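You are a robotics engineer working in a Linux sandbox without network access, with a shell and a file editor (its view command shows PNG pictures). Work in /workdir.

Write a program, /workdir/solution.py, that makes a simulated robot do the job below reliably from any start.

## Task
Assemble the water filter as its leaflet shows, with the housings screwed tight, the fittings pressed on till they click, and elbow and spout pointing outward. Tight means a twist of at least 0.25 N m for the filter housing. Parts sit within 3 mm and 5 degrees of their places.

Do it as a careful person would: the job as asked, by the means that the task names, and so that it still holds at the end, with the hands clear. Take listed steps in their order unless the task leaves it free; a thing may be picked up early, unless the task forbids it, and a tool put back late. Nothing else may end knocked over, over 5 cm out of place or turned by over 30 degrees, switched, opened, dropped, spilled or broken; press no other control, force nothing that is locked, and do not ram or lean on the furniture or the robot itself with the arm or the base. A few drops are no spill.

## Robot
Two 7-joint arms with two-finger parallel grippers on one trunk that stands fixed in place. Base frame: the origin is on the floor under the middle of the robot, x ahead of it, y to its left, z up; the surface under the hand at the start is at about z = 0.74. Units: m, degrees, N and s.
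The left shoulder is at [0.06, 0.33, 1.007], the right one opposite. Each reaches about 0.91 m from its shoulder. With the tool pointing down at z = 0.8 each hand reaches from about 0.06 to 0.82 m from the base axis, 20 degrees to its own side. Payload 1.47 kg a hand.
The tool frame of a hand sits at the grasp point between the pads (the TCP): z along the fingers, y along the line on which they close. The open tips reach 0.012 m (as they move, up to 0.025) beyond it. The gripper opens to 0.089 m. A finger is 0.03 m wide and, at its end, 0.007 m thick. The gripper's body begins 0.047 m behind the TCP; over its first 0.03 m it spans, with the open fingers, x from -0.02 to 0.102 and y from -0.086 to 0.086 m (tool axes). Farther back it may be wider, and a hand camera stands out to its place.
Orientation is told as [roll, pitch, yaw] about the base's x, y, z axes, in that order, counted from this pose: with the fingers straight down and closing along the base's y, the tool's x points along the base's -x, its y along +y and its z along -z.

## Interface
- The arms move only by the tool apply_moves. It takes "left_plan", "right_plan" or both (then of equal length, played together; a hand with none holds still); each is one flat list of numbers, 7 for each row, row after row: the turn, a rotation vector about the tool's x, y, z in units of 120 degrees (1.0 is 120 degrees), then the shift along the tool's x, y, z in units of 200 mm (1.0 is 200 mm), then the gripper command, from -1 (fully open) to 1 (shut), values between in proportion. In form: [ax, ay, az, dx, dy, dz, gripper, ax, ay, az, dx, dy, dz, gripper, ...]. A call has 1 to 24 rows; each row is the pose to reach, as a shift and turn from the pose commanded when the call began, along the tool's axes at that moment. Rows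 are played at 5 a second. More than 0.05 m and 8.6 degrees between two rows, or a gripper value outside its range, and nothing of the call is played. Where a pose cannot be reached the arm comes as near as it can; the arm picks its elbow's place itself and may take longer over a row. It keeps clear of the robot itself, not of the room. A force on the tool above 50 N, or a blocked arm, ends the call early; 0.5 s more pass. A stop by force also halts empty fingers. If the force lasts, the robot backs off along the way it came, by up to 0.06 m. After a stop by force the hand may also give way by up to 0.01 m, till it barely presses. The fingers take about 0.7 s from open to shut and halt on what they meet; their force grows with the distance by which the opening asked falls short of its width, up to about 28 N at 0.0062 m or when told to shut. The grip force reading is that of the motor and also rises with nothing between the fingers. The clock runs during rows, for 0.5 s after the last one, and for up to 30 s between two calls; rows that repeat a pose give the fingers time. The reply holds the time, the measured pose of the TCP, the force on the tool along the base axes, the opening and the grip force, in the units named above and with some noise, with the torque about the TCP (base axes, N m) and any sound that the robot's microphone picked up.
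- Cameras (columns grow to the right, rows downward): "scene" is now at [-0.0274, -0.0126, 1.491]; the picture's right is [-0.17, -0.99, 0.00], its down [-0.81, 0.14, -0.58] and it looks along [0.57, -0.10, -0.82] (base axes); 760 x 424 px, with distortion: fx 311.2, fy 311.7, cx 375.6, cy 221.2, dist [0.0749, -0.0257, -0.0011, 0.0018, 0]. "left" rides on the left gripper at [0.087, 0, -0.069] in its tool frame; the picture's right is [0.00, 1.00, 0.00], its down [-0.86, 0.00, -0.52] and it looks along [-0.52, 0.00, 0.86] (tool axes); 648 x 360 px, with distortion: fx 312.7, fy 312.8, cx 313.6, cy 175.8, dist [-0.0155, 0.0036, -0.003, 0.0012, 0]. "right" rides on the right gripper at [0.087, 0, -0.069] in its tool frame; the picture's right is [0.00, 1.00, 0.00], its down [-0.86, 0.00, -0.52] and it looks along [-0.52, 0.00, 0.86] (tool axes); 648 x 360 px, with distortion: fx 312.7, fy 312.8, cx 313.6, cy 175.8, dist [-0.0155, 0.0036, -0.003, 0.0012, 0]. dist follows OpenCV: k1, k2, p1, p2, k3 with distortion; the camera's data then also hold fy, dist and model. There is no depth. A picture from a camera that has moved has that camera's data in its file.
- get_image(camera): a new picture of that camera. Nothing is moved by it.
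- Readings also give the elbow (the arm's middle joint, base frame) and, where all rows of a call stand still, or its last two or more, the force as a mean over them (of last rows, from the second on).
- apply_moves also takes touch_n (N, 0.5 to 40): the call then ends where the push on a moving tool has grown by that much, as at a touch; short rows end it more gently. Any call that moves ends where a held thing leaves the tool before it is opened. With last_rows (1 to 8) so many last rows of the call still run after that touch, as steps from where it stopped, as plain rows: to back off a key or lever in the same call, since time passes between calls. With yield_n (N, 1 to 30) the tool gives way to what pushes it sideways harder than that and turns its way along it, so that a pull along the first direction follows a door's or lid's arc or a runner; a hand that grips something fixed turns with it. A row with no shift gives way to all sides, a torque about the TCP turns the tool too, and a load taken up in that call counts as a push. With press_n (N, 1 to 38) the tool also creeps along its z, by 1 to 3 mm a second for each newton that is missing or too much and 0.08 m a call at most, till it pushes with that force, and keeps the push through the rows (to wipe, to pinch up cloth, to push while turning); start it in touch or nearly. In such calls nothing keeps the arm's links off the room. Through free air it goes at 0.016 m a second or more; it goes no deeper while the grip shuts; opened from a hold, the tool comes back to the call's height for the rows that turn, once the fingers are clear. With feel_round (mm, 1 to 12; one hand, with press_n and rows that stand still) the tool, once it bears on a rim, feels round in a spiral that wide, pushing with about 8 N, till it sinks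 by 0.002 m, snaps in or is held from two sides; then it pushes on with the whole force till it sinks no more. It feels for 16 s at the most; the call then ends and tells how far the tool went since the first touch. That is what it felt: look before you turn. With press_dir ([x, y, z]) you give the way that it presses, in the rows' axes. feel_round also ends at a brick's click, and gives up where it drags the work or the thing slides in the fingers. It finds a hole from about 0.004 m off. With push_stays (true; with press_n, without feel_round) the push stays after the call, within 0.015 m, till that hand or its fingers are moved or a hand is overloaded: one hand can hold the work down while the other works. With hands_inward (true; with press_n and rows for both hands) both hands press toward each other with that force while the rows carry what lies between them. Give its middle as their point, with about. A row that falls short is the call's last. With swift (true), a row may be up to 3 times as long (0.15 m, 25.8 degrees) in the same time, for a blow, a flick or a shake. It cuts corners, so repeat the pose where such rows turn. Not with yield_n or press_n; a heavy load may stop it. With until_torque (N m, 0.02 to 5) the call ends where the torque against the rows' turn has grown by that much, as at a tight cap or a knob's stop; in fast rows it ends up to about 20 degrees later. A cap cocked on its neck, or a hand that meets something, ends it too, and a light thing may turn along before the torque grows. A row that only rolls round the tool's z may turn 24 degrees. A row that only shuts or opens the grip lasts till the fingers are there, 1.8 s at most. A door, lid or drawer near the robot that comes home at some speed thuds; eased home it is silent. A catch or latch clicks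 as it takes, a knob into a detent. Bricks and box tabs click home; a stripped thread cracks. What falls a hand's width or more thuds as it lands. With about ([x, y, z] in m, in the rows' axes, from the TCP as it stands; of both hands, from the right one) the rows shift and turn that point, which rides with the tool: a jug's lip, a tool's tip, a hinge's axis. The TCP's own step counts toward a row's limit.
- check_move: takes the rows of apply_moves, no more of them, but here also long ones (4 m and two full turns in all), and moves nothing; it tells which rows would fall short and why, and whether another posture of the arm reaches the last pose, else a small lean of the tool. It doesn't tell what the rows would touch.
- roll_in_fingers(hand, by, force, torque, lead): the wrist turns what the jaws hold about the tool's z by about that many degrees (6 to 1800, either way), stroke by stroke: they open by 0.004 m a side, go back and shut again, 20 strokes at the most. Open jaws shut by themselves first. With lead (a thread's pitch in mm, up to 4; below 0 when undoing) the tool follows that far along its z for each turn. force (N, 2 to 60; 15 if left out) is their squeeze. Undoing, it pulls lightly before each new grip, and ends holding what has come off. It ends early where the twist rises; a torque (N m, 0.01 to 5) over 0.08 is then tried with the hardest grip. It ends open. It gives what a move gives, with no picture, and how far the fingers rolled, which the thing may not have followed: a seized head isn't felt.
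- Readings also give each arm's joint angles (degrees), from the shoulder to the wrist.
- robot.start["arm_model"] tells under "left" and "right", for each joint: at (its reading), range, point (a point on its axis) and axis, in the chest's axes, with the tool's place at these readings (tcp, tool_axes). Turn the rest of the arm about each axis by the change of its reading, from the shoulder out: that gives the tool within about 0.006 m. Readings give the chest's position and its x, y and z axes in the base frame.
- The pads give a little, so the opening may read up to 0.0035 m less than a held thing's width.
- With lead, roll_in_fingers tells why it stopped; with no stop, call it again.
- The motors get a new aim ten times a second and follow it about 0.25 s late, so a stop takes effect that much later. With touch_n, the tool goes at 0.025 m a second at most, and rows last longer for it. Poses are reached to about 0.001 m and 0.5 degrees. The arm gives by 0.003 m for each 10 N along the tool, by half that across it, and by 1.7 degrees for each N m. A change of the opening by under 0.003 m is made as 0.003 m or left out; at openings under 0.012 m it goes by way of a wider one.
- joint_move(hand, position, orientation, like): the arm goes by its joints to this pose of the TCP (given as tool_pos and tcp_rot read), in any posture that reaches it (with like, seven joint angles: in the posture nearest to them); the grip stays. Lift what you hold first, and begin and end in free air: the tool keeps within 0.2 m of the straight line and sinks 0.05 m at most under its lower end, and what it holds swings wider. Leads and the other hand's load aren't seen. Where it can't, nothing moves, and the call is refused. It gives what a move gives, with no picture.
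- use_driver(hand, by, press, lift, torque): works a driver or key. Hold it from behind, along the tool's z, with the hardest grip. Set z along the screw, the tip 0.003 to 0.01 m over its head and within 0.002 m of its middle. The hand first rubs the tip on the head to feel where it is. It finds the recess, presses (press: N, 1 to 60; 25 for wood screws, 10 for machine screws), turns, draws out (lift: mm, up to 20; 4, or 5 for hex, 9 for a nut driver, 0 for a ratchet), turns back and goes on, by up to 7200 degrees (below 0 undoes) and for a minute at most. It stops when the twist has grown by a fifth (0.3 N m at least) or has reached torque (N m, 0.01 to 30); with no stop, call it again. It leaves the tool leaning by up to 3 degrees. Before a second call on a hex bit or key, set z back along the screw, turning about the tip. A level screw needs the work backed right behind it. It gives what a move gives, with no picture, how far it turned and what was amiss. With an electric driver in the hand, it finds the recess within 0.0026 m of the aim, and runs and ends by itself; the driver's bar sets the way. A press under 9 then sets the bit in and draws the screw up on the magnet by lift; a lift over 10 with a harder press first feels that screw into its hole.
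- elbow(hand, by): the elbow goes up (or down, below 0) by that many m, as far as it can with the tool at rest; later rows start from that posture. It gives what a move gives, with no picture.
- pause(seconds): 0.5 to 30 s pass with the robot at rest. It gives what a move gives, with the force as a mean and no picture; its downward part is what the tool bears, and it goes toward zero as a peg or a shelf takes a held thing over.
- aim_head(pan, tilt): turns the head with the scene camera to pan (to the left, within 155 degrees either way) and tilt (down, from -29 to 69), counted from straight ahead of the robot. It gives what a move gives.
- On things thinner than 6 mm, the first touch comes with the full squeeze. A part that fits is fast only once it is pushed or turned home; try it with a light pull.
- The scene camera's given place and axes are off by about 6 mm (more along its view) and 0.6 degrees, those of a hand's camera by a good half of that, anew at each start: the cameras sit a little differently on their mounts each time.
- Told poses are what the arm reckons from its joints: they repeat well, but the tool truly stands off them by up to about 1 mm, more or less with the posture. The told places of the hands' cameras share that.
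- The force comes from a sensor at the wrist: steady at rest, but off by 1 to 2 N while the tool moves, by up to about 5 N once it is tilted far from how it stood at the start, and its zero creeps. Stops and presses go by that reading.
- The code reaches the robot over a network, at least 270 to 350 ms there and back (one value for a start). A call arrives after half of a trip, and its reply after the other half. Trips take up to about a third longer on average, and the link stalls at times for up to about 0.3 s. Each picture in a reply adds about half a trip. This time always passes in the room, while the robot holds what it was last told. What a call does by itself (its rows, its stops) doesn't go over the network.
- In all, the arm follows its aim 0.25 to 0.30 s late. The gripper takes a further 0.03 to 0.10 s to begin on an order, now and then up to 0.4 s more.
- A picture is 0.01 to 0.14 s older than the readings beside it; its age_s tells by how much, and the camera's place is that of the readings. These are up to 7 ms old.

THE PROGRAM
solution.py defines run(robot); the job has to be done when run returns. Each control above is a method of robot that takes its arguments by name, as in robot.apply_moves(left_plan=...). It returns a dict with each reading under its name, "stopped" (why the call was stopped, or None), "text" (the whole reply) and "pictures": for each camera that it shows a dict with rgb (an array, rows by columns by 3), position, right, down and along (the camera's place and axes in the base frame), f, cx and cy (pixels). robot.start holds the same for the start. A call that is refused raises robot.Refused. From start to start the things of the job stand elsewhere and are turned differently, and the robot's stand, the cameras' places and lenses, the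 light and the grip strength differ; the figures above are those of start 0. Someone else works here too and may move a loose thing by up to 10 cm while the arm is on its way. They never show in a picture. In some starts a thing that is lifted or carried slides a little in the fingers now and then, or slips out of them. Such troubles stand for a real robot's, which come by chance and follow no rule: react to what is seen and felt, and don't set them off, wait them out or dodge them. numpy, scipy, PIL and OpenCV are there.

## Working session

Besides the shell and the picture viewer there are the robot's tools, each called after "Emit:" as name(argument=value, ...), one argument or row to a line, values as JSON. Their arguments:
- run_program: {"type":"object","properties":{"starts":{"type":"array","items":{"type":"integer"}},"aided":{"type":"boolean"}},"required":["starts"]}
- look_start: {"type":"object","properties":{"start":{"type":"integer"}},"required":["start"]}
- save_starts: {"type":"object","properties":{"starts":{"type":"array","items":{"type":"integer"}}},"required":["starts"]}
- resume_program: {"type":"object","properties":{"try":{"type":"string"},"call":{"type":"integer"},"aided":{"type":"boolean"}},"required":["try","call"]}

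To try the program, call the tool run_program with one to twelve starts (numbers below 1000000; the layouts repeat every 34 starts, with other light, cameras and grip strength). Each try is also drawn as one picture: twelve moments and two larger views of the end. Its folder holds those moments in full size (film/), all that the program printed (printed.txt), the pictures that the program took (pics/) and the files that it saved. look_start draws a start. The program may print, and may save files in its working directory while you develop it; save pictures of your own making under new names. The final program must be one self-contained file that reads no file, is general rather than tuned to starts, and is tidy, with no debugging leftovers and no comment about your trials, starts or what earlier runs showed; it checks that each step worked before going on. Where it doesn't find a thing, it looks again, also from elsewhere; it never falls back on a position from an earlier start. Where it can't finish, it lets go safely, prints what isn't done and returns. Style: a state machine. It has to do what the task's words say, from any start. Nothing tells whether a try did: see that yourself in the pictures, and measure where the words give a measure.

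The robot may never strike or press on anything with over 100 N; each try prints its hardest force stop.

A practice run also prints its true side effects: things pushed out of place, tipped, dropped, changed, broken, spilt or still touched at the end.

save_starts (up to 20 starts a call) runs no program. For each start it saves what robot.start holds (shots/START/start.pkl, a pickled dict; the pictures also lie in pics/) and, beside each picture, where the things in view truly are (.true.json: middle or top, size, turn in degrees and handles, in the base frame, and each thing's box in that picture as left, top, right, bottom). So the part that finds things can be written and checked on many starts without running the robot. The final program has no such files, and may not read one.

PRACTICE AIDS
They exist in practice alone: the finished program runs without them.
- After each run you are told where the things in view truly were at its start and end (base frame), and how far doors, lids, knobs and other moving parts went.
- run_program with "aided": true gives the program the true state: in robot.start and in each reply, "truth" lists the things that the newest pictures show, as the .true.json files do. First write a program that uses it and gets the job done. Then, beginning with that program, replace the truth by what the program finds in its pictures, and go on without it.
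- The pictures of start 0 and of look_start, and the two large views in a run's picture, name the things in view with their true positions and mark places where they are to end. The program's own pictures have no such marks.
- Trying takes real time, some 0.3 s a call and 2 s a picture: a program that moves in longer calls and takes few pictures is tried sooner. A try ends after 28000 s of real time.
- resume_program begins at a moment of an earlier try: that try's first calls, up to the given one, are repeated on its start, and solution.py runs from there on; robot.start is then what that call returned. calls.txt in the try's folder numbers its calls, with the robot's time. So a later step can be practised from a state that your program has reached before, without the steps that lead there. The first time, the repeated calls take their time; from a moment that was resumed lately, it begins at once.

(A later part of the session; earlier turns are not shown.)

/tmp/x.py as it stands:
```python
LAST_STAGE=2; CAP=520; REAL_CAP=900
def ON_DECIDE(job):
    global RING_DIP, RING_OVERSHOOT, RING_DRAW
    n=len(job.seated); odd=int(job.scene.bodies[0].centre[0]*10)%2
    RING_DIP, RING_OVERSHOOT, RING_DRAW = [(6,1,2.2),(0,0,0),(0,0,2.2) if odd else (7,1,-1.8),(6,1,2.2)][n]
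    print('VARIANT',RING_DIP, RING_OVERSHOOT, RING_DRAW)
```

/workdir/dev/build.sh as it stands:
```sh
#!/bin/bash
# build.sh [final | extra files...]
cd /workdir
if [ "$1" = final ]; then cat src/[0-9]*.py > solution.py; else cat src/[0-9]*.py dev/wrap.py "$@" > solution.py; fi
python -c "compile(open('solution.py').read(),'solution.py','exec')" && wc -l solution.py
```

```bash
cd /workdir; dev/build.sh /tmp/x.py
```

```text
2560 solution.py
```

Emit:
run_program(
  starts=[49,50,51,52,53,54,55,56,57,58,59,60],
  aided=true,
)

```text
start 49: the program ran to its end; ended at 257 s after 136 calls; force stops 0; side effects: none; picture: runs/021_start49/film.png
truly, at the start (base frame, m): filter base middle [0.499, -0.119, 0.771], turned -91.0 degrees; sealing ring middle [0.412, 0.296, 0.758], turned -92.0 degrees; sediment cartridge middle [0.552, 0.197, 0.798], turned 18.0 degrees; cartridge plug middle [0.465, 0.195, 0.762], turned 157.0 degrees; sealing ring middle [0.41, 0.209, 0.758], turned -92.0 degrees; carbon cartridge middle [0.358, -0.053, 0.79], turned -77.0 degrees; cartridge plug middle [0.611, 0.267, 0.763], turned 91.0 degrees; sealing ring middle [0.408, 0.122, 0.758], turned -92.0 degrees; resin cartridge middle [0.618, 0.041, 0.79], turned -21.0 degrees; cartridge plug middle [0.337, 0.165, 0.755], turned -140.0 degrees; filter housing middle [0.369, -0.243, 0.768], turned 62.0 degrees; filter housing middle [0.59, -0.427, 0.776], turned -143.0 degrees; filter housing middle [0.541, -0.545, 0.772], turned -89.0 degrees; inlet elbow middle [0.329, -0.118, 0.749], turned -132.0 degrees; pressure gauge middle [0.53, -0.353, 0.765], turned 13.0 degrees; flow knob middle [0.332, -0.404, 0.752], turned -75.0 degrees
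truly, at the end (base frame, m): filter base middle [0.499, -0.119, 0.771], turned -91.0 degrees; sealing ring middle [0.531, -0.208, 0.789], turned 173.0 degrees; sediment cartridge middle [0.552, 0.197, 0.798], turned 18.0 degrees; cartridge plug middle [0.465, 0.195, 0.762], turned 156.0 degrees; sealing ring middle [0.532, -0.119, 0.778], turned -158.0 degrees; carbon cartridge middle [0.358, -0.053, 0.79], turned -77.0 degrees; cartridge plug middle [0.611, 0.267, 0.763], turned 91.0 degrees; sealing ring middle [0.532, -0.032, 0.778], turned -89.0 degrees; resin cartridge middle [0.618, 0.041, 0.79], turned -21.0 degrees; cartridge plug middle [0.337, 0.165, 0.755], turned -140.0 degrees; filter housing middle [0.369, -0.243, 0.768], turned 62.0 degrees; filter housing middle [0.59, -0.427, 0.776], turned -143.0 degrees; filter housing middle [0.541, -0.545, 0.772], turned -89.0 degrees; inlet elbow middle [0.329, -0.118, 0.749], turned -132.0 degrees; pressure gauge middle [0.53, -0.353, 0.765], turned 13.0 degrees; flow knob middle [0.332, -0.404, 0.752], turned -75.0 degrees
1 mishaps; ['Not done: sediment (stage 3), carbon (st']  real 387 s, sim 257 s

start 50: the program ran to its end; ended at 325 s after 169 calls; force stops 0; side effects: none; picture: runs/021_start50/film.png
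truly, at the start (base frame, m): filter base middle [0.66, 0.002, 0.771], turned -98.0 degrees; sealing ring middle [0.513, 0.388, 0.758], turned -90.0 degrees; sediment cartridge middle [0.693, 0.261, 0.798], turned 71.0 degrees; cartridge plug middle [0.598, 0.371, 0.765], turned -90.0 degrees; sealing ring middle [0.512, 0.301, 0.758], turned -90.0 degrees; carbon cartridge middle [0.52, 0.046, 0.79], turned -146.0 degrees; cartridge plug middle [0.597, 0.301, 0.765], turned -90.0 degrees; sealing ring middle [0.512, 0.214, 0.758], turned -90.0 degrees; resin cartridge middle [0.813, 0.404, 0.758], turned -86.0 degrees; cartridge plug middle [0.669, 0.434, 0.756], turned -75.0 degrees; filter housing middle [0.456, -0.153, 0.768], turned -180.0 degrees; filter housing middle [0.679, -0.337, 0.776], turned -62.0 degrees; filter housing middle [0.55, -0.456, 0.772], turned -88.0 degrees; inlet elbow middle [0.661, -0.19, 0.757], turned 17.0 degrees; pressure gauge middle [0.534, -0.256, 0.765], turned -152.0 degrees; flow knob middle [0.457, 0.053, 0.752], turned -47.0 degrees
truly, at the end (base frame, m): filter base middle [0.66, 0.002, 0.771], turned -98.0 degrees; sealing ring middle [0.678, -0.089, 0.778], turned 77.0 degrees; sediment cartridge middle [0.693, 0.261, 0.798], turned 71.0 degrees; cartridge plug middle [0.598, 0.371, 0.765], turned -90.0 degrees; sealing ring middle [0.704, 0.084, 0.778], turned -68.0 degrees; carbon cartridge middle [0.52, 0.046, 0.79], turned -146.0 degrees; cartridge plug middle [0.597, 0.301, 0.765], turned -90.0 degrees; sealing ring middle [0.691, -0.003, 0.778], turned -91.0 degrees; resin cartridge middle [0.813, 0.404, 0.758], turned -86.0 degrees; cartridge plug middle [0.669, 0.434, 0.756], turned -76.0 degrees; filter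 housing middle [0.456, -0.153, 0.768], turned -180.0 degrees; filter housing middle [0.679, -0.337, 0.776], turned -62.0 degrees; filter housing middle [0.55, -0.456, 0.772], turned -88.0 degrees; inlet elbow middle [0.661, -0.19, 0.757], turned 17.0 degrees; pressure gauge middle [0.534, -0.256, 0.765], turned -152.0 degrees; flow knob middle [0.457, 0.053, 0.752], turned -47.0 degrees
3 mishaps; ['Not done: sediment (stage 3), carbon (st']  real 440 s, sim 325 s

start 51: the program ran to its end; ended at 285 s after 150 calls; force stops 0; side effects: none; picture: runs/021_start51/film.png
truly, at the start (base frame, m): filter base middle [0.61, 0.04, 0.771], turned -1.0 degrees; sealing ring middle [0.586, 0.43, 0.758], turned -88.0 degrees; sediment cartridge middle [0.742, 0.356, 0.798], turned 68.0 degrees; cartridge plug middle [0.671, 0.415, 0.765], turned -88.0 degrees; sealing ring middle [0.589, 0.343, 0.758], turned -88.0 degrees; carbon cartridge middle [0.66, 0.557, 0.79], turned -90.0 degrees; cartridge plug middle [0.707, 0.291, 0.762], turned 166.0 degrees; sealing ring middle [0.591, 0.256, 0.758], turned -88.0 degrees; resin cartridge middle [0.89, 0.504, 0.79], turned -73.0 degrees; cartridge plug middle [0.528, 0.16, 0.755], turned 168.0 degrees; filter housing middle [0.71, -0.43, 0.768], turned -94.0 degrees; filter housing middle [0.732, -0.25, 0.776], turned 93.0 degrees; filter housing middle [0.779, -0.062, 0.768], turned 96.0 degrees; inlet elbow middle [0.491, -0.261, 0.749], turned 97.0 degrees; pressure gauge middle [0.596, -0.22, 0.765], turned 66.0 degrees; flow knob middle [0.595, -0.083, 0.752], turned -13.0 degrees
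truly, at the end (base frame, m): filter base middle [0.61, 0.04, 0.771], turned -1.0 degrees; sealing ring middle [0.522, 0.074, 0.789], turned -164.0 degrees; sediment cartridge middle [0.742, 0.356, 0.798], turned 68.0 degrees; cartridge plug middle [0.671, 0.415, 0.765], turned -88.0 degrees; sealing ring middle [0.61, 0.071, 0.789], turned -95.0 degrees; carbon cartridge middle [0.66, 0.557, 0.79], turned -90.0 degrees; cartridge plug middle [0.707, 0.291, 0.762], turned 166.0 degrees; sealing ring middle [0.697, 0.071, 0.789], turned -150.0 degrees; resin cartridge middle [0.89, 0.504, 0.79], turned -73.0 degrees; cartridge plug middle [0.528, 0.16, 0.755], turned 168.0 degrees; filter housing middle [0.71, -0.43, 0.768], turned -94.0 degrees; filter housing middle [0.732, -0.25, 0.776], turned 93.0 degrees; filter housing middle [0.779, -0.062, 0.768], turned 96.0 degrees; inlet elbow middle [0.491, -0.261, 0.749], turned 97.0 degrees; pressure gauge middle [0.596, -0.22, 0.765], turned 66.0 degrees; flow knob middle [0.595, -0.083, 0.752], turned -13.0 degrees
1 mishaps; ['Not done: sediment (stage 3), carbon (st']  real 441 s, sim 285 s

start 52: the program ran to its end; ended at 255 s after 131 calls; force stops 0; side effects: none; picture: runs/021_start52/film.png
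truly, at the start (base frame, m): filter base middle [0.484, 0.005, 0.771], turned -100.0 degrees; sealing ring middle [0.42, 0.392, 0.758], turned -90.0 degrees; sediment cartridge middle [0.567, 0.305, 0.798], turned -13.0 degrees; cartridge plug middle [0.505, 0.375, 0.765], turned -90.0 degrees; sealing ring middle [0.42, 0.305, 0.758], turned -90.0 degrees; carbon cartridge middle [0.334, 0.125, 0.79], turned 46.0 degrees; cartridge plug middle [0.505, 0.305, 0.765], turned -90.0 degrees; sealing ring middle [0.42, 0.218, 0.758], turned -90.0 degrees; resin cartridge middle [0.639, 0.072, 0.79], turned 34.0 degrees; cartridge plug middle [0.401, 0.463, 0.755], turned 31.0 degrees; filter housing middle [0.629, -0.194, 0.775], turned 61.0 degrees; filter housing middle [0.6, -0.295, 0.81], turned -90.0 degrees; filter housing middle [0.507, -0.563, 0.768], turned 55.0 degrees; inlet elbow middle [0.628, -0.017, 0.749], turned 105.0 degrees; pressure gauge middle [0.407, -0.312, 0.765], turned -173.0 degrees; flow knob middle [0.375, -0.467, 0.752], turned -79.0 degrees
truly, at the end (base frame, m): filter base middle [0.484, 0.005, 0.771], turned -100.0 degrees; sealing ring middle [0.499, -0.087, 0.789], turned -98.0 degrees; sediment cartridge middle [0.567, 0.305, 0.798], turned -13.0 degrees; cartridge plug middle [0.505, 0.375, 0.765], turned -90.0 degrees; sealing ring middle [0.531, 0.085, 0.789], turned -70.0 degrees; carbon cartridge middle [0.334, 0.125, 0.79], turned 46.0 degrees; cartridge plug middle [0.505, 0.305, 0.765], turned -90.0 degrees; sealing ring middle [0.516, -0.001, 0.778], turned -76.0 degrees; resin cartridge middle [0.639, 0.072, 0.79], turned 34.0 degrees; cartridge plug middle [0.401, 0.463, 0.755], turned 31.0 degrees; filter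 housing middle [0.629, -0.194, 0.775], turned 61.0 degrees; filter housing middle [0.6, -0.295, 0.81], turned -90.0 degrees; filter housing middle [0.507, -0.563, 0.768], turned 55.0 degrees; inlet elbow middle [0.628, -0.017, 0.749], turned 105.0 degrees; pressure gauge middle [0.407, -0.312, 0.765], turned -173.0 degrees; flow knob middle [0.375, -0.467, 0.752], turned -79.0 degrees
0 mishaps; ['Not done: sediment (stage 3), carbon (st']  real 400 s, sim 255 s

start 53: the program ran to its end; ended at 251 s after 132 calls; force stops 0; side effects: none; picture: runs/021_start53/film.png
truly, at the start (base frame, m): filter base middle [0.645, 0.024, 0.771], turned -87.0 degrees; sealing ring middle [0.506, 0.417, 0.758], turned -93.0 degrees; sediment cartridge middle [0.675, 0.304, 0.798], turned -23.0 degrees; cartridge plug middle [0.676, 0.371, 0.763], turned -159.0 degrees; sealing ring middle [0.501, 0.33, 0.758], turned -93.0 degrees; carbon cartridge middle [0.464, 0.139, 0.79], turned -130.0 degrees; cartridge plug middle [0.616, 0.278, 0.762], turned -5.0 degrees; sealing ring middle [0.497, 0.243, 0.758], turned -93.0 degrees; resin cartridge middle [0.768, 0.152, 0.79], turned 75.0 degrees; cartridge plug middle [0.451, 0.036, 0.755], turned 118.0 degrees; filter housing middle [0.698, -0.214, 0.775], turned 12.0 degrees; filter housing middle [0.634, -0.284, 0.776], turned -9.0 degrees; filter housing middle [0.628, -0.588, 0.768], turned 84.0 degrees; inlet elbow middle [0.491, -0.182, 0.757], turned 150.0 degrees; pressure gauge middle [0.562, -0.232, 0.765], turned 129.0 degrees; flow knob middle [0.493, -0.377, 0.76], turned -84.0 degrees
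truly, at the end (base frame, m): filter base middle [0.645, 0.024, 0.771], turned -87.0 degrees; sealing ring middle [0.673, 0.113, 0.79], turned -77.0 degrees; sediment cartridge middle [0.676, 0.304, 0.798], turned -23.0 degrees; cartridge plug middle [0.676, 0.371, 0.763], turned -159.0 degrees; sealing ring middle [0.68, -0.062, 0.778], turned 93.0 degrees; carbon cartridge middle [0.464, 0.139, 0.79], turned -130.0 degrees; cartridge plug middle [0.617, 0.278, 0.762], turned -5.0 degrees; sealing ring middle [0.677, 0.025, 0.778], turned -102.0 degrees; resin cartridge middle [0.768, 0.152, 0.79], turned 75.0 degrees; cartridge plug middle [0.451, 0.036, 0.755], turned 118.0 degrees; filter housing middle [0.698, -0.214, 0.775], turned 12.0 degrees; filter housing middle [0.634, -0.284, 0.776], turned -9.0 degrees; filter housing middle [0.628, -0.588, 0.768], turned 84.0 degrees; inlet elbow middle [0.491, -0.182, 0.757], turned 150.0 degrees; pressure gauge middle [0.562, -0.232, 0.765], turned 129.0 degrees; flow knob middle [0.493, -0.377, 0.76], turned -84.0 degrees
1 mishaps; ['Not done: sediment (stage 3), carbon (st']  real 414 s, sim 251 s

start 54: the program ran to its end; ended at 294 s after 154 calls; force stops 0; side effects: none; picture: runs/021_start54/film.png
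truly, at the start (base frame, m): filter base middle [0.668, 0.021, 0.771], turned 98.0 degrees; sealing ring middle [0.57, 0.392, 0.758], turned -90.0 degrees; sediment cartridge middle [0.745, 0.305, 0.798], turned -90.0 degrees; cartridge plug middle [0.655, 0.375, 0.765], turned -90.0 degrees; sealing ring middle [0.57, 0.305, 0.758], turned -90.0 degrees; carbon cartridge middle [0.481, 0.279, 0.79], turned 152.0 degrees; cartridge plug middle [0.655, 0.305, 0.765], turned -90.0 degrees; sealing ring middle [0.57, 0.218, 0.758], turned -90.0 degrees; resin cartridge middle [0.764, 0.491, 0.758], turned -176.0 degrees; cartridge plug middle [0.536, 0.087, 0.755], turned -156.0 degrees; filter housing middle [0.551, -0.433, 0.774], turned -90.0 degrees; filter housing middle [0.726, -0.299, 0.776], turned 45.0 degrees; filter housing middle [0.633, -0.156, 0.768], turned 89.0 degrees; inlet elbow middle [0.82, -0.024, 0.749], turned -125.0 degrees; pressure gauge middle [0.568, -0.35, 0.765], turned -40.0 degrees; flow knob middle [0.485, -0.326, 0.752], turned 74.0 degrees
truly, at the end (base frame, m): filter base middle [0.668, 0.021, 0.771], turned 98.0 degrees; sealing ring middle [0.625, 0.103, 0.778], turned -139.0 degrees; sediment cartridge middle [0.745, 0.305, 0.798], turned -90.0 degrees; cartridge plug middle [0.655, 0.375, 0.765], turned -90.0 degrees; sealing ring middle [0.648, -0.069, 0.778], turned 113.0 degrees; carbon cartridge middle [0.481, 0.279, 0.79], turned 152.0 degrees; cartridge plug middle [0.655, 0.305, 0.765], turned -90.0 degrees; sealing ring middle [0.637, 0.017, 0.778], turned -126.0 degrees; resin cartridge middle [0.764, 0.491, 0.758], turned -176.0 degrees; cartridge plug middle [0.536, 0.087, 0.755], turned -156.0 degrees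; filter housing middle [0.551, -0.433, 0.774], turned -90.0 degrees; filter housing middle [0.726, -0.299, 0.776], turned 45.0 degrees; filter housing middle [0.633, -0.156, 0.768], turned 89.0 degrees; inlet elbow middle [0.82, -0.024, 0.749], turned -125.0 degrees; pressure gauge middle [0.568, -0.35, 0.765], turned -40.0 degrees; flow knob middle [0.485, -0.326, 0.752], turned 74.0 degrees
2 mishaps; ['Not done: sediment (stage 3), carbon (st']  real 444 s, sim 294 s

start 55: the program ran to its end; ended at 322 s after 171 calls; force stops 0; side effects: none; picture: runs/021_start55/film.png
truly, at the start (base frame, m): filter base middle [0.566, 0.016, 0.771], turned -91.0 degrees; sealing ring middle [0.47, 0.392, 0.758], turned -90.0 degrees; sediment cartridge middle [0.645, 0.305, 0.798], turned -90.0 degrees; cartridge plug middle [0.555, 0.375, 0.765], turned -90.0 degrees; sealing ring middle [0.47, 0.305, 0.758], turned -90.0 degrees; carbon cartridge middle [0.413, 0.111, 0.79], turned 23.0 degrees; cartridge plug middle [0.555, 0.305, 0.765], turned -90.0 degrees; sealing ring middle [0.47, 0.218, 0.758], turned -90.0 degrees; resin cartridge middle [0.542, 0.5, 0.758], turned -179.0 degrees; cartridge plug middle [0.659, 0.232, 0.763], turned 94.0 degrees; filter housing middle [0.441, -0.391, 0.775], turned -123.0 degrees; filter housing middle [0.561, -0.237, 0.776], turned -12.0 degrees; filter housing middle [0.666, -0.441, 0.772], turned -91.0 degrees; inlet elbow middle [0.526, -0.471, 0.749], turned 94.0 degrees; pressure gauge middle [0.478, -0.262, 0.765], turned 51.0 degrees; flow knob middle [0.359, -0.279, 0.752], turned -47.0 degrees
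truly, at the end (base frame, m): filter base middle [0.566, 0.016, 0.771], turned -91.0 degrees; sealing ring middle [0.599, 0.103, 0.778], turned -157.0 degrees; sediment cartridge middle [0.645, 0.305, 0.798], turned -90.0 degrees; cartridge plug middle [0.555, 0.375, 0.765], turned -90.0 degrees; sealing ring middle [0.596, -0.072, 0.778], turned 146.0 degrees; carbon cartridge middle [0.413, 0.111, 0.79], turned 23.0 degrees; cartridge plug middle [0.555, 0.305, 0.765], turned -90.0 degrees; sealing ring middle [0.598, 0.015, 0.778], turned -102.0 degrees; resin cartridge middle [0.542, 0.5, 0.758], turned -179.0 degrees; cartridge plug middle [0.659, 0.232, 0.763], turned 94.0 degrees; filter housing middle [0.441, -0.391, 0.775], turned -123.0 degrees; filter housing middle [0.561, -0.237, 0.776], turned -12.0 degrees; filter housing middle [0.666, -0.441, 0.772], turned -91.0 degrees; inlet elbow middle [0.526, -0.471, 0.749], turned 94.0 degrees; pressure gauge middle [0.478, -0.262, 0.765], turned 51.0 degrees; flow knob middle [0.359, -0.279, 0.752], turned -47.0 degrees
4 mishaps; ['Not done: sediment (stage 3), carbon (st']  real 454 s, sim 322 s

start 56: the program ran to its end; ended at 351 s after 189 calls; force stops 0; side effects: none; picture: runs/021_start56/film.png
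truly, at the start (base frame, m): filter base middle [0.52, 0.005, 0.771], turned -90.0 degrees; sealing ring middle [0.434, 0.383, 0.758], turned -88.0 degrees; sediment cartridge middle [0.576, 0.288, 0.798], turned -5.0 degrees; cartridge plug middle [0.604, 0.368, 0.763], turned -175.0 degrees; sealing ring middle [0.438, 0.296, 0.758], turned -88.0 degrees; carbon cartridge middle [0.652, 0.051, 0.79], turned 104.0 degrees; cartridge plug middle [0.523, 0.3, 0.765], turned -88.0 degrees; sealing ring middle [0.441, 0.209, 0.758], turned -88.0 degrees; resin cartridge middle [0.47, 0.502, 0.79], turned -143.0 degrees; cartridge plug middle [0.376, 0.259, 0.755], turned -167.0 degrees; filter housing middle [0.347, -0.152, 0.772], turned 107.0 degrees; filter housing middle [0.577, -0.308, 0.776], turned 4.0 degrees; filter housing middle [0.678, -0.407, 0.768], turned 38.0 degrees; inlet elbow middle [0.373, 0.057, 0.749], turned 168.0 degrees; pressure gauge middle [0.476, -0.25, 0.765], turned 61.0 degrees; flow knob middle [0.559, -0.454, 0.754], turned -167.0 degrees
truly, at the end (base frame, m): filter base middle [0.52, 0.005, 0.771], turned -90.0 degrees; sealing ring middle [0.553, 0.092, 0.778], turned -112.0 degrees; sediment cartridge middle [0.576, 0.288, 0.798], turned -5.0 degrees; cartridge plug middle [0.604, 0.368, 0.763], turned -175.0 degrees; sealing ring middle [0.552, -0.081, 0.778], turned 179.0 degrees; carbon cartridge middle [0.652, 0.051, 0.79], turned 104.0 degrees; cartridge plug middle [0.523, 0.3, 0.765], turned -88.0 degrees; sealing ring middle [0.552, 0.005, 0.778], turned -105.0 degrees; resin cartridge middle [0.47, 0.502, 0.79], turned -143.0 degrees; cartridge plug middle [0.376, 0.259, 0.755], turned -167.0 degrees; filter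 housing middle [0.347, -0.152, 0.772], turned 107.0 degrees; filter housing middle [0.577, -0.308, 0.776], turned 4.0 degrees; filter housing middle [0.678, -0.407, 0.768], turned 38.0 degrees; inlet elbow middle [0.373, 0.057, 0.749], turned 168.0 degrees; pressure gauge middle [0.476, -0.25, 0.765], turned 61.0 degrees; flow knob middle [0.559, -0.454, 0.754], turned -167.0 degrees
4 mishaps; ['Not done: sediment (stage 3), carbon (st']  real 496 s, sim 351 s

start 57: the program ran to its end; ended at 233 s after 126 calls; force stops 0; side effects: none; picture: runs/021_start57/film.png
truly, at the start (base frame, m): filter base middle [0.473, -0.035, 0.771], turned 0.0 degrees; sealing ring middle [0.424, 0.38, 0.758], turned -94.0 degrees; sediment cartridge middle [0.596, 0.24, 0.798], turned 113.0 degrees; cartridge plug middle [0.58, 0.336, 0.763], turned 68.0 degrees; sealing ring middle [0.418, 0.293, 0.758], turned -94.0 degrees; carbon cartridge middle [0.328, 0.315, 0.79], turned -172.0 degrees; cartridge plug middle [0.531, 0.255, 0.762], turned -134.0 degrees; sealing ring middle [0.412, 0.206, 0.758], turned -94.0 degrees; resin cartridge middle [0.686, 0.46, 0.79], turned 134.0 degrees; cartridge plug middle [0.392, 0.076, 0.755], turned 5.0 degrees; filter housing middle [0.68, -0.397, 0.768], turned 88.0 degrees; filter housing middle [0.583, -0.349, 0.776], turned -88.0 degrees; filter housing middle [0.458, -0.469, 0.768], turned 162.0 degrees; inlet elbow middle [0.336, -0.431, 0.749], turned 102.0 degrees; pressure gauge middle [0.484, -0.258, 0.765], turned -121.0 degrees; flow knob middle [0.34, -0.242, 0.752], turned -75.0 degrees
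truly, at the end (base frame, m): filter base middle [0.473, -0.035, 0.771], turned 0.0 degrees; sealing ring middle [0.385, -0.002, 0.789], turned -107.0 degrees; sediment cartridge middle [0.596, 0.24, 0.798], turned 113.0 degrees; cartridge plug middle [0.58, 0.336, 0.763], turned 68.0 degrees; sealing ring middle [0.473, -0.003, 0.778], turned -99.0 degrees; carbon cartridge middle [0.328, 0.315, 0.79], turned -172.0 degrees; cartridge plug middle [0.531, 0.255, 0.762], turned -134.0 degrees; sealing ring middle [0.56, -0.004, 0.778], turned -94.0 degrees; resin cartridge middle [0.686, 0.46, 0.79], turned 134.0 degrees; cartridge plug middle [0.392, 0.076, 0.755], turned 5.0 degrees; filter housing middle [0.68, -0.397, 0.768], turned 88.0 degrees; filter housing middle [0.583, -0.349, 0.776], turned -88.0 degrees; filter housing middle [0.458, -0.469, 0.768], turned 162.0 degrees; inlet elbow middle [0.336, -0.431, 0.749], turned 102.0 degrees; pressure gauge middle [0.484, -0.258, 0.765], turned -121.0 degrees; flow knob middle [0.34, -0.242, 0.752], turned -75.0 degrees
1 mishaps; ['Not done: sediment (stage 3), carbon (st']  real 382 s, sim 233 s

start 58: the program ran to its end; ended at 290 s after 155 calls; force stops 0; side effects: none; picture: runs/021_start58/film.png
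truly, at the start (base frame, m): filter base middle [0.555, -0.104, 0.771], turned -91.0 degrees; sealing ring middle [0.42, 0.292, 0.758], turned -90.0 degrees; sediment cartridge middle [0.567, 0.207, 0.798], turned 167.0 degrees; cartridge plug middle [0.587, 0.146, 0.763], turned 19.0 degrees; sealing ring middle [0.42, 0.205, 0.758], turned -90.0 degrees; carbon cartridge middle [0.402, 0.378, 0.79], turned -23.0 degrees; cartridge plug middle [0.59, 0.274, 0.763], turned 64.0 degrees; sealing ring middle [0.42, 0.118, 0.758], turned -90.0 degrees; resin cartridge middle [0.495, 0.402, 0.79], turned -58.0 degrees; cartridge plug middle [0.376, 0.028, 0.755], turned -34.0 degrees; filter housing middle [0.387, -0.147, 0.768], turned -107.0 degrees; filter housing middle [0.596, -0.406, 0.776], turned 47.0 degrees; filter housing middle [0.335, -0.479, 0.768], turned -145.0 degrees; inlet elbow middle [0.346, -0.541, 0.749], turned -3.0 degrees; pressure gauge middle [0.486, -0.336, 0.765], turned 104.0 degrees; flow knob middle [0.552, -0.298, 0.76], turned -6.0 degrees
truly, at the end (base frame, m): filter base middle [0.555, -0.104, 0.771], turned -91.0 degrees; sealing ring middle [0.586, -0.192, 0.778], turned -166.0 degrees; sediment cartridge middle [0.567, 0.207, 0.798], turned 167.0 degrees; cartridge plug middle [0.587, 0.146, 0.763], turned 19.0 degrees; sealing ring middle [0.588, -0.105, 0.778], turned -91.0 degrees; carbon cartridge middle [0.402, 0.378, 0.79], turned -23.0 degrees; cartridge plug middle [0.59, 0.274, 0.763], turned 64.0 degrees; sealing ring middle [0.588, -0.017, 0.778], turned -114.0 degrees; resin cartridge middle [0.495, 0.402, 0.79], turned -58.0 degrees; cartridge plug middle [0.376, 0.028, 0.755], turned -34.0 degrees; filter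 housing middle [0.387, -0.147, 0.768], turned -107.0 degrees; filter housing middle [0.596, -0.406, 0.776], turned 47.0 degrees; filter housing middle [0.335, -0.479, 0.768], turned -145.0 degrees; inlet elbow middle [0.346, -0.541, 0.749], turned -3.0 degrees; pressure gauge middle [0.486, -0.336, 0.765], turned 104.0 degrees; flow knob middle [0.552, -0.298, 0.76], turned -6.0 degrees
2 mishaps; ['Not done: sediment (stage 3), carbon (st']  real 406 s, sim 289 s

start 59: the program ran to its end; ended at 350 s after 175 calls; force stops 0; side effects: none; picture: runs/021_start59/film.png
truly, at the start (base frame, m): filter base middle [0.605, 0.02, 0.771], turned -80.0 degrees; sealing ring middle [0.57, 0.392, 0.758], turned -90.0 degrees; sediment cartridge middle [0.755, 0.354, 0.798], turned 137.0 degrees; cartridge plug middle [0.655, 0.375, 0.765], turned -90.0 degrees; sealing ring middle [0.57, 0.305, 0.758], turned -90.0 degrees; carbon cartridge middle [0.79, 0.131, 0.758], turned -164.0 degrees; cartridge plug middle [0.734, 0.239, 0.763], turned -84.0 degrees; sealing ring middle [0.57, 0.218, 0.758], turned -90.0 degrees; resin cartridge middle [0.687, 0.54, 0.79], turned -64.0 degrees; cartridge plug middle [0.471, 0.077, 0.755], turned 105.0 degrees; filter housing middle [0.608, -0.186, 0.775], turned 100.0 degrees; filter housing middle [0.732, -0.294, 0.81], turned -90.0 degrees; filter housing middle [0.567, -0.577, 0.768], turned 15.0 degrees; pressure gauge middle [0.589, -0.329, 0.765], turned -80.0 degrees; flow knob middle [0.681, -0.221, 0.76], turned 122.0 degrees; filter spout middle [0.632, -0.335, 0.836], turned 90.0 degrees
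truly, at the end (base frame, m): filter base middle [0.605, 0.02, 0.771], turned -80.0 degrees; sealing ring middle [0.622, 0.112, 0.778], turned -140.0 degrees; sediment cartridge middle [0.755, 0.354, 0.798], turned 137.0 degrees; cartridge plug middle [0.655, 0.375, 0.765], turned -90.0 degrees; sealing ring middle [0.65, -0.06, 0.778], turned 137.0 degrees; carbon cartridge middle [0.79, 0.131, 0.758], turned -164.0 degrees; cartridge plug middle [0.734, 0.239, 0.763], turned -84.0 degrees; sealing ring middle [0.637, 0.026, 0.778], turned -78.0 degrees; resin cartridge middle [0.687, 0.54, 0.79], turned -64.0 degrees; cartridge plug middle [0.471, 0.077, 0.755], turned 105.0 degrees; filter housing middle [0.608, -0.186, 0.775], turned 100.0 degrees; filter housing middle [0.732, -0.294, 0.81], turned -90.0 degrees; filter housing middle [0.567, -0.577, 0.768], turned 15.0 degrees; inlet elbow middle [0.829, -0.47, 0.749], turned 128.0 degrees; pressure gauge middle [0.589, -0.329, 0.765], turned -80.0 degrees; flow knob middle [0.681, -0.221, 0.76], turned 122.0 degrees
2 mishaps; ['Not done: sediment (stage 3), carbon (st']  real 482 s, sim 349 s

start 60: the program ran to its end; ended at 293 s after 160 calls; force stops 0; side effects: none; picture: runs/021_start60/film.png
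truly, at the start (base frame, m): filter base middle [0.531, 0.007, 0.771], turned 54.0 degrees; sealing ring middle [0.47, 0.392, 0.758], turned -90.0 degrees; sediment cartridge middle [0.645, 0.305, 0.798], turned -90.0 degrees; cartridge plug middle [0.593, 0.362, 0.763], turned 5.0 degrees; sealing ring middle [0.47, 0.305, 0.758], turned -90.0 degrees; carbon cartridge middle [0.62, 0.215, 0.798], turned -72.0 degrees; cartridge plug middle [0.655, 0.361, 0.763], turned -52.0 degrees; sealing ring middle [0.47, 0.218, 0.758], turned -90.0 degrees; resin cartridge middle [0.408, 0.468, 0.79], turned 125.0 degrees; cartridge plug middle [0.583, 0.438, 0.755], turned -1.0 degrees; filter housing middle [0.65, -0.208, 0.81], turned -90.0 degrees; filter housing middle [0.639, -0.319, 0.776], turned -130.0 degrees; filter housing middle [0.748, -0.396, 0.772], turned 0.0 degrees; inlet elbow middle [0.52, -0.477, 0.749], turned 2.0 degrees; pressure gauge middle [0.457, -0.264, 0.765], turned 92.0 degrees; flow knob middle [0.59, -0.204, 0.76], turned -148.0 degrees
truly, at the end (base frame, m): filter base middle [0.531, 0.007, 0.771], turned 54.0 degrees; sealing ring middle [0.454, -0.046, 0.778], turned -90.0 degrees; sediment cartridge middle [0.645, 0.305, 0.798], turned -90.0 degrees; cartridge plug middle [0.593, 0.362, 0.763], turned 5.0 degrees; sealing ring middle [0.505, 0.025, 0.778], turned -96.0 degrees; carbon cartridge middle [0.62, 0.215, 0.798], turned -72.0 degrees; cartridge plug middle [0.655, 0.361, 0.763], turned -52.0 degrees; sealing ring middle [0.555, 0.096, 0.778], turned -89.0 degrees; resin cartridge middle [0.408, 0.468, 0.79], turned 125.0 degrees; cartridge plug middle [0.583, 0.438, 0.755], turned -1.0 degrees; filter housing middle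 [0.65, -0.208, 0.81], turned -90.0 degrees; filter housing middle [0.639, -0.319, 0.776], turned -130.0 degrees; filter housing middle [0.748, -0.396, 0.772], turned 0.0 degrees; inlet elbow middle [0.52, -0.477, 0.749], turned 2.0 degrees; pressure gauge middle [0.457, -0.264, 0.765], turned 92.0 degrees; flow knob middle [0.59, -0.204, 0.76], turned -148.0 degrees
2 mishaps; ['Not done: sediment (stage 3), carbon (st']  real 408 s, sim 293 s
```

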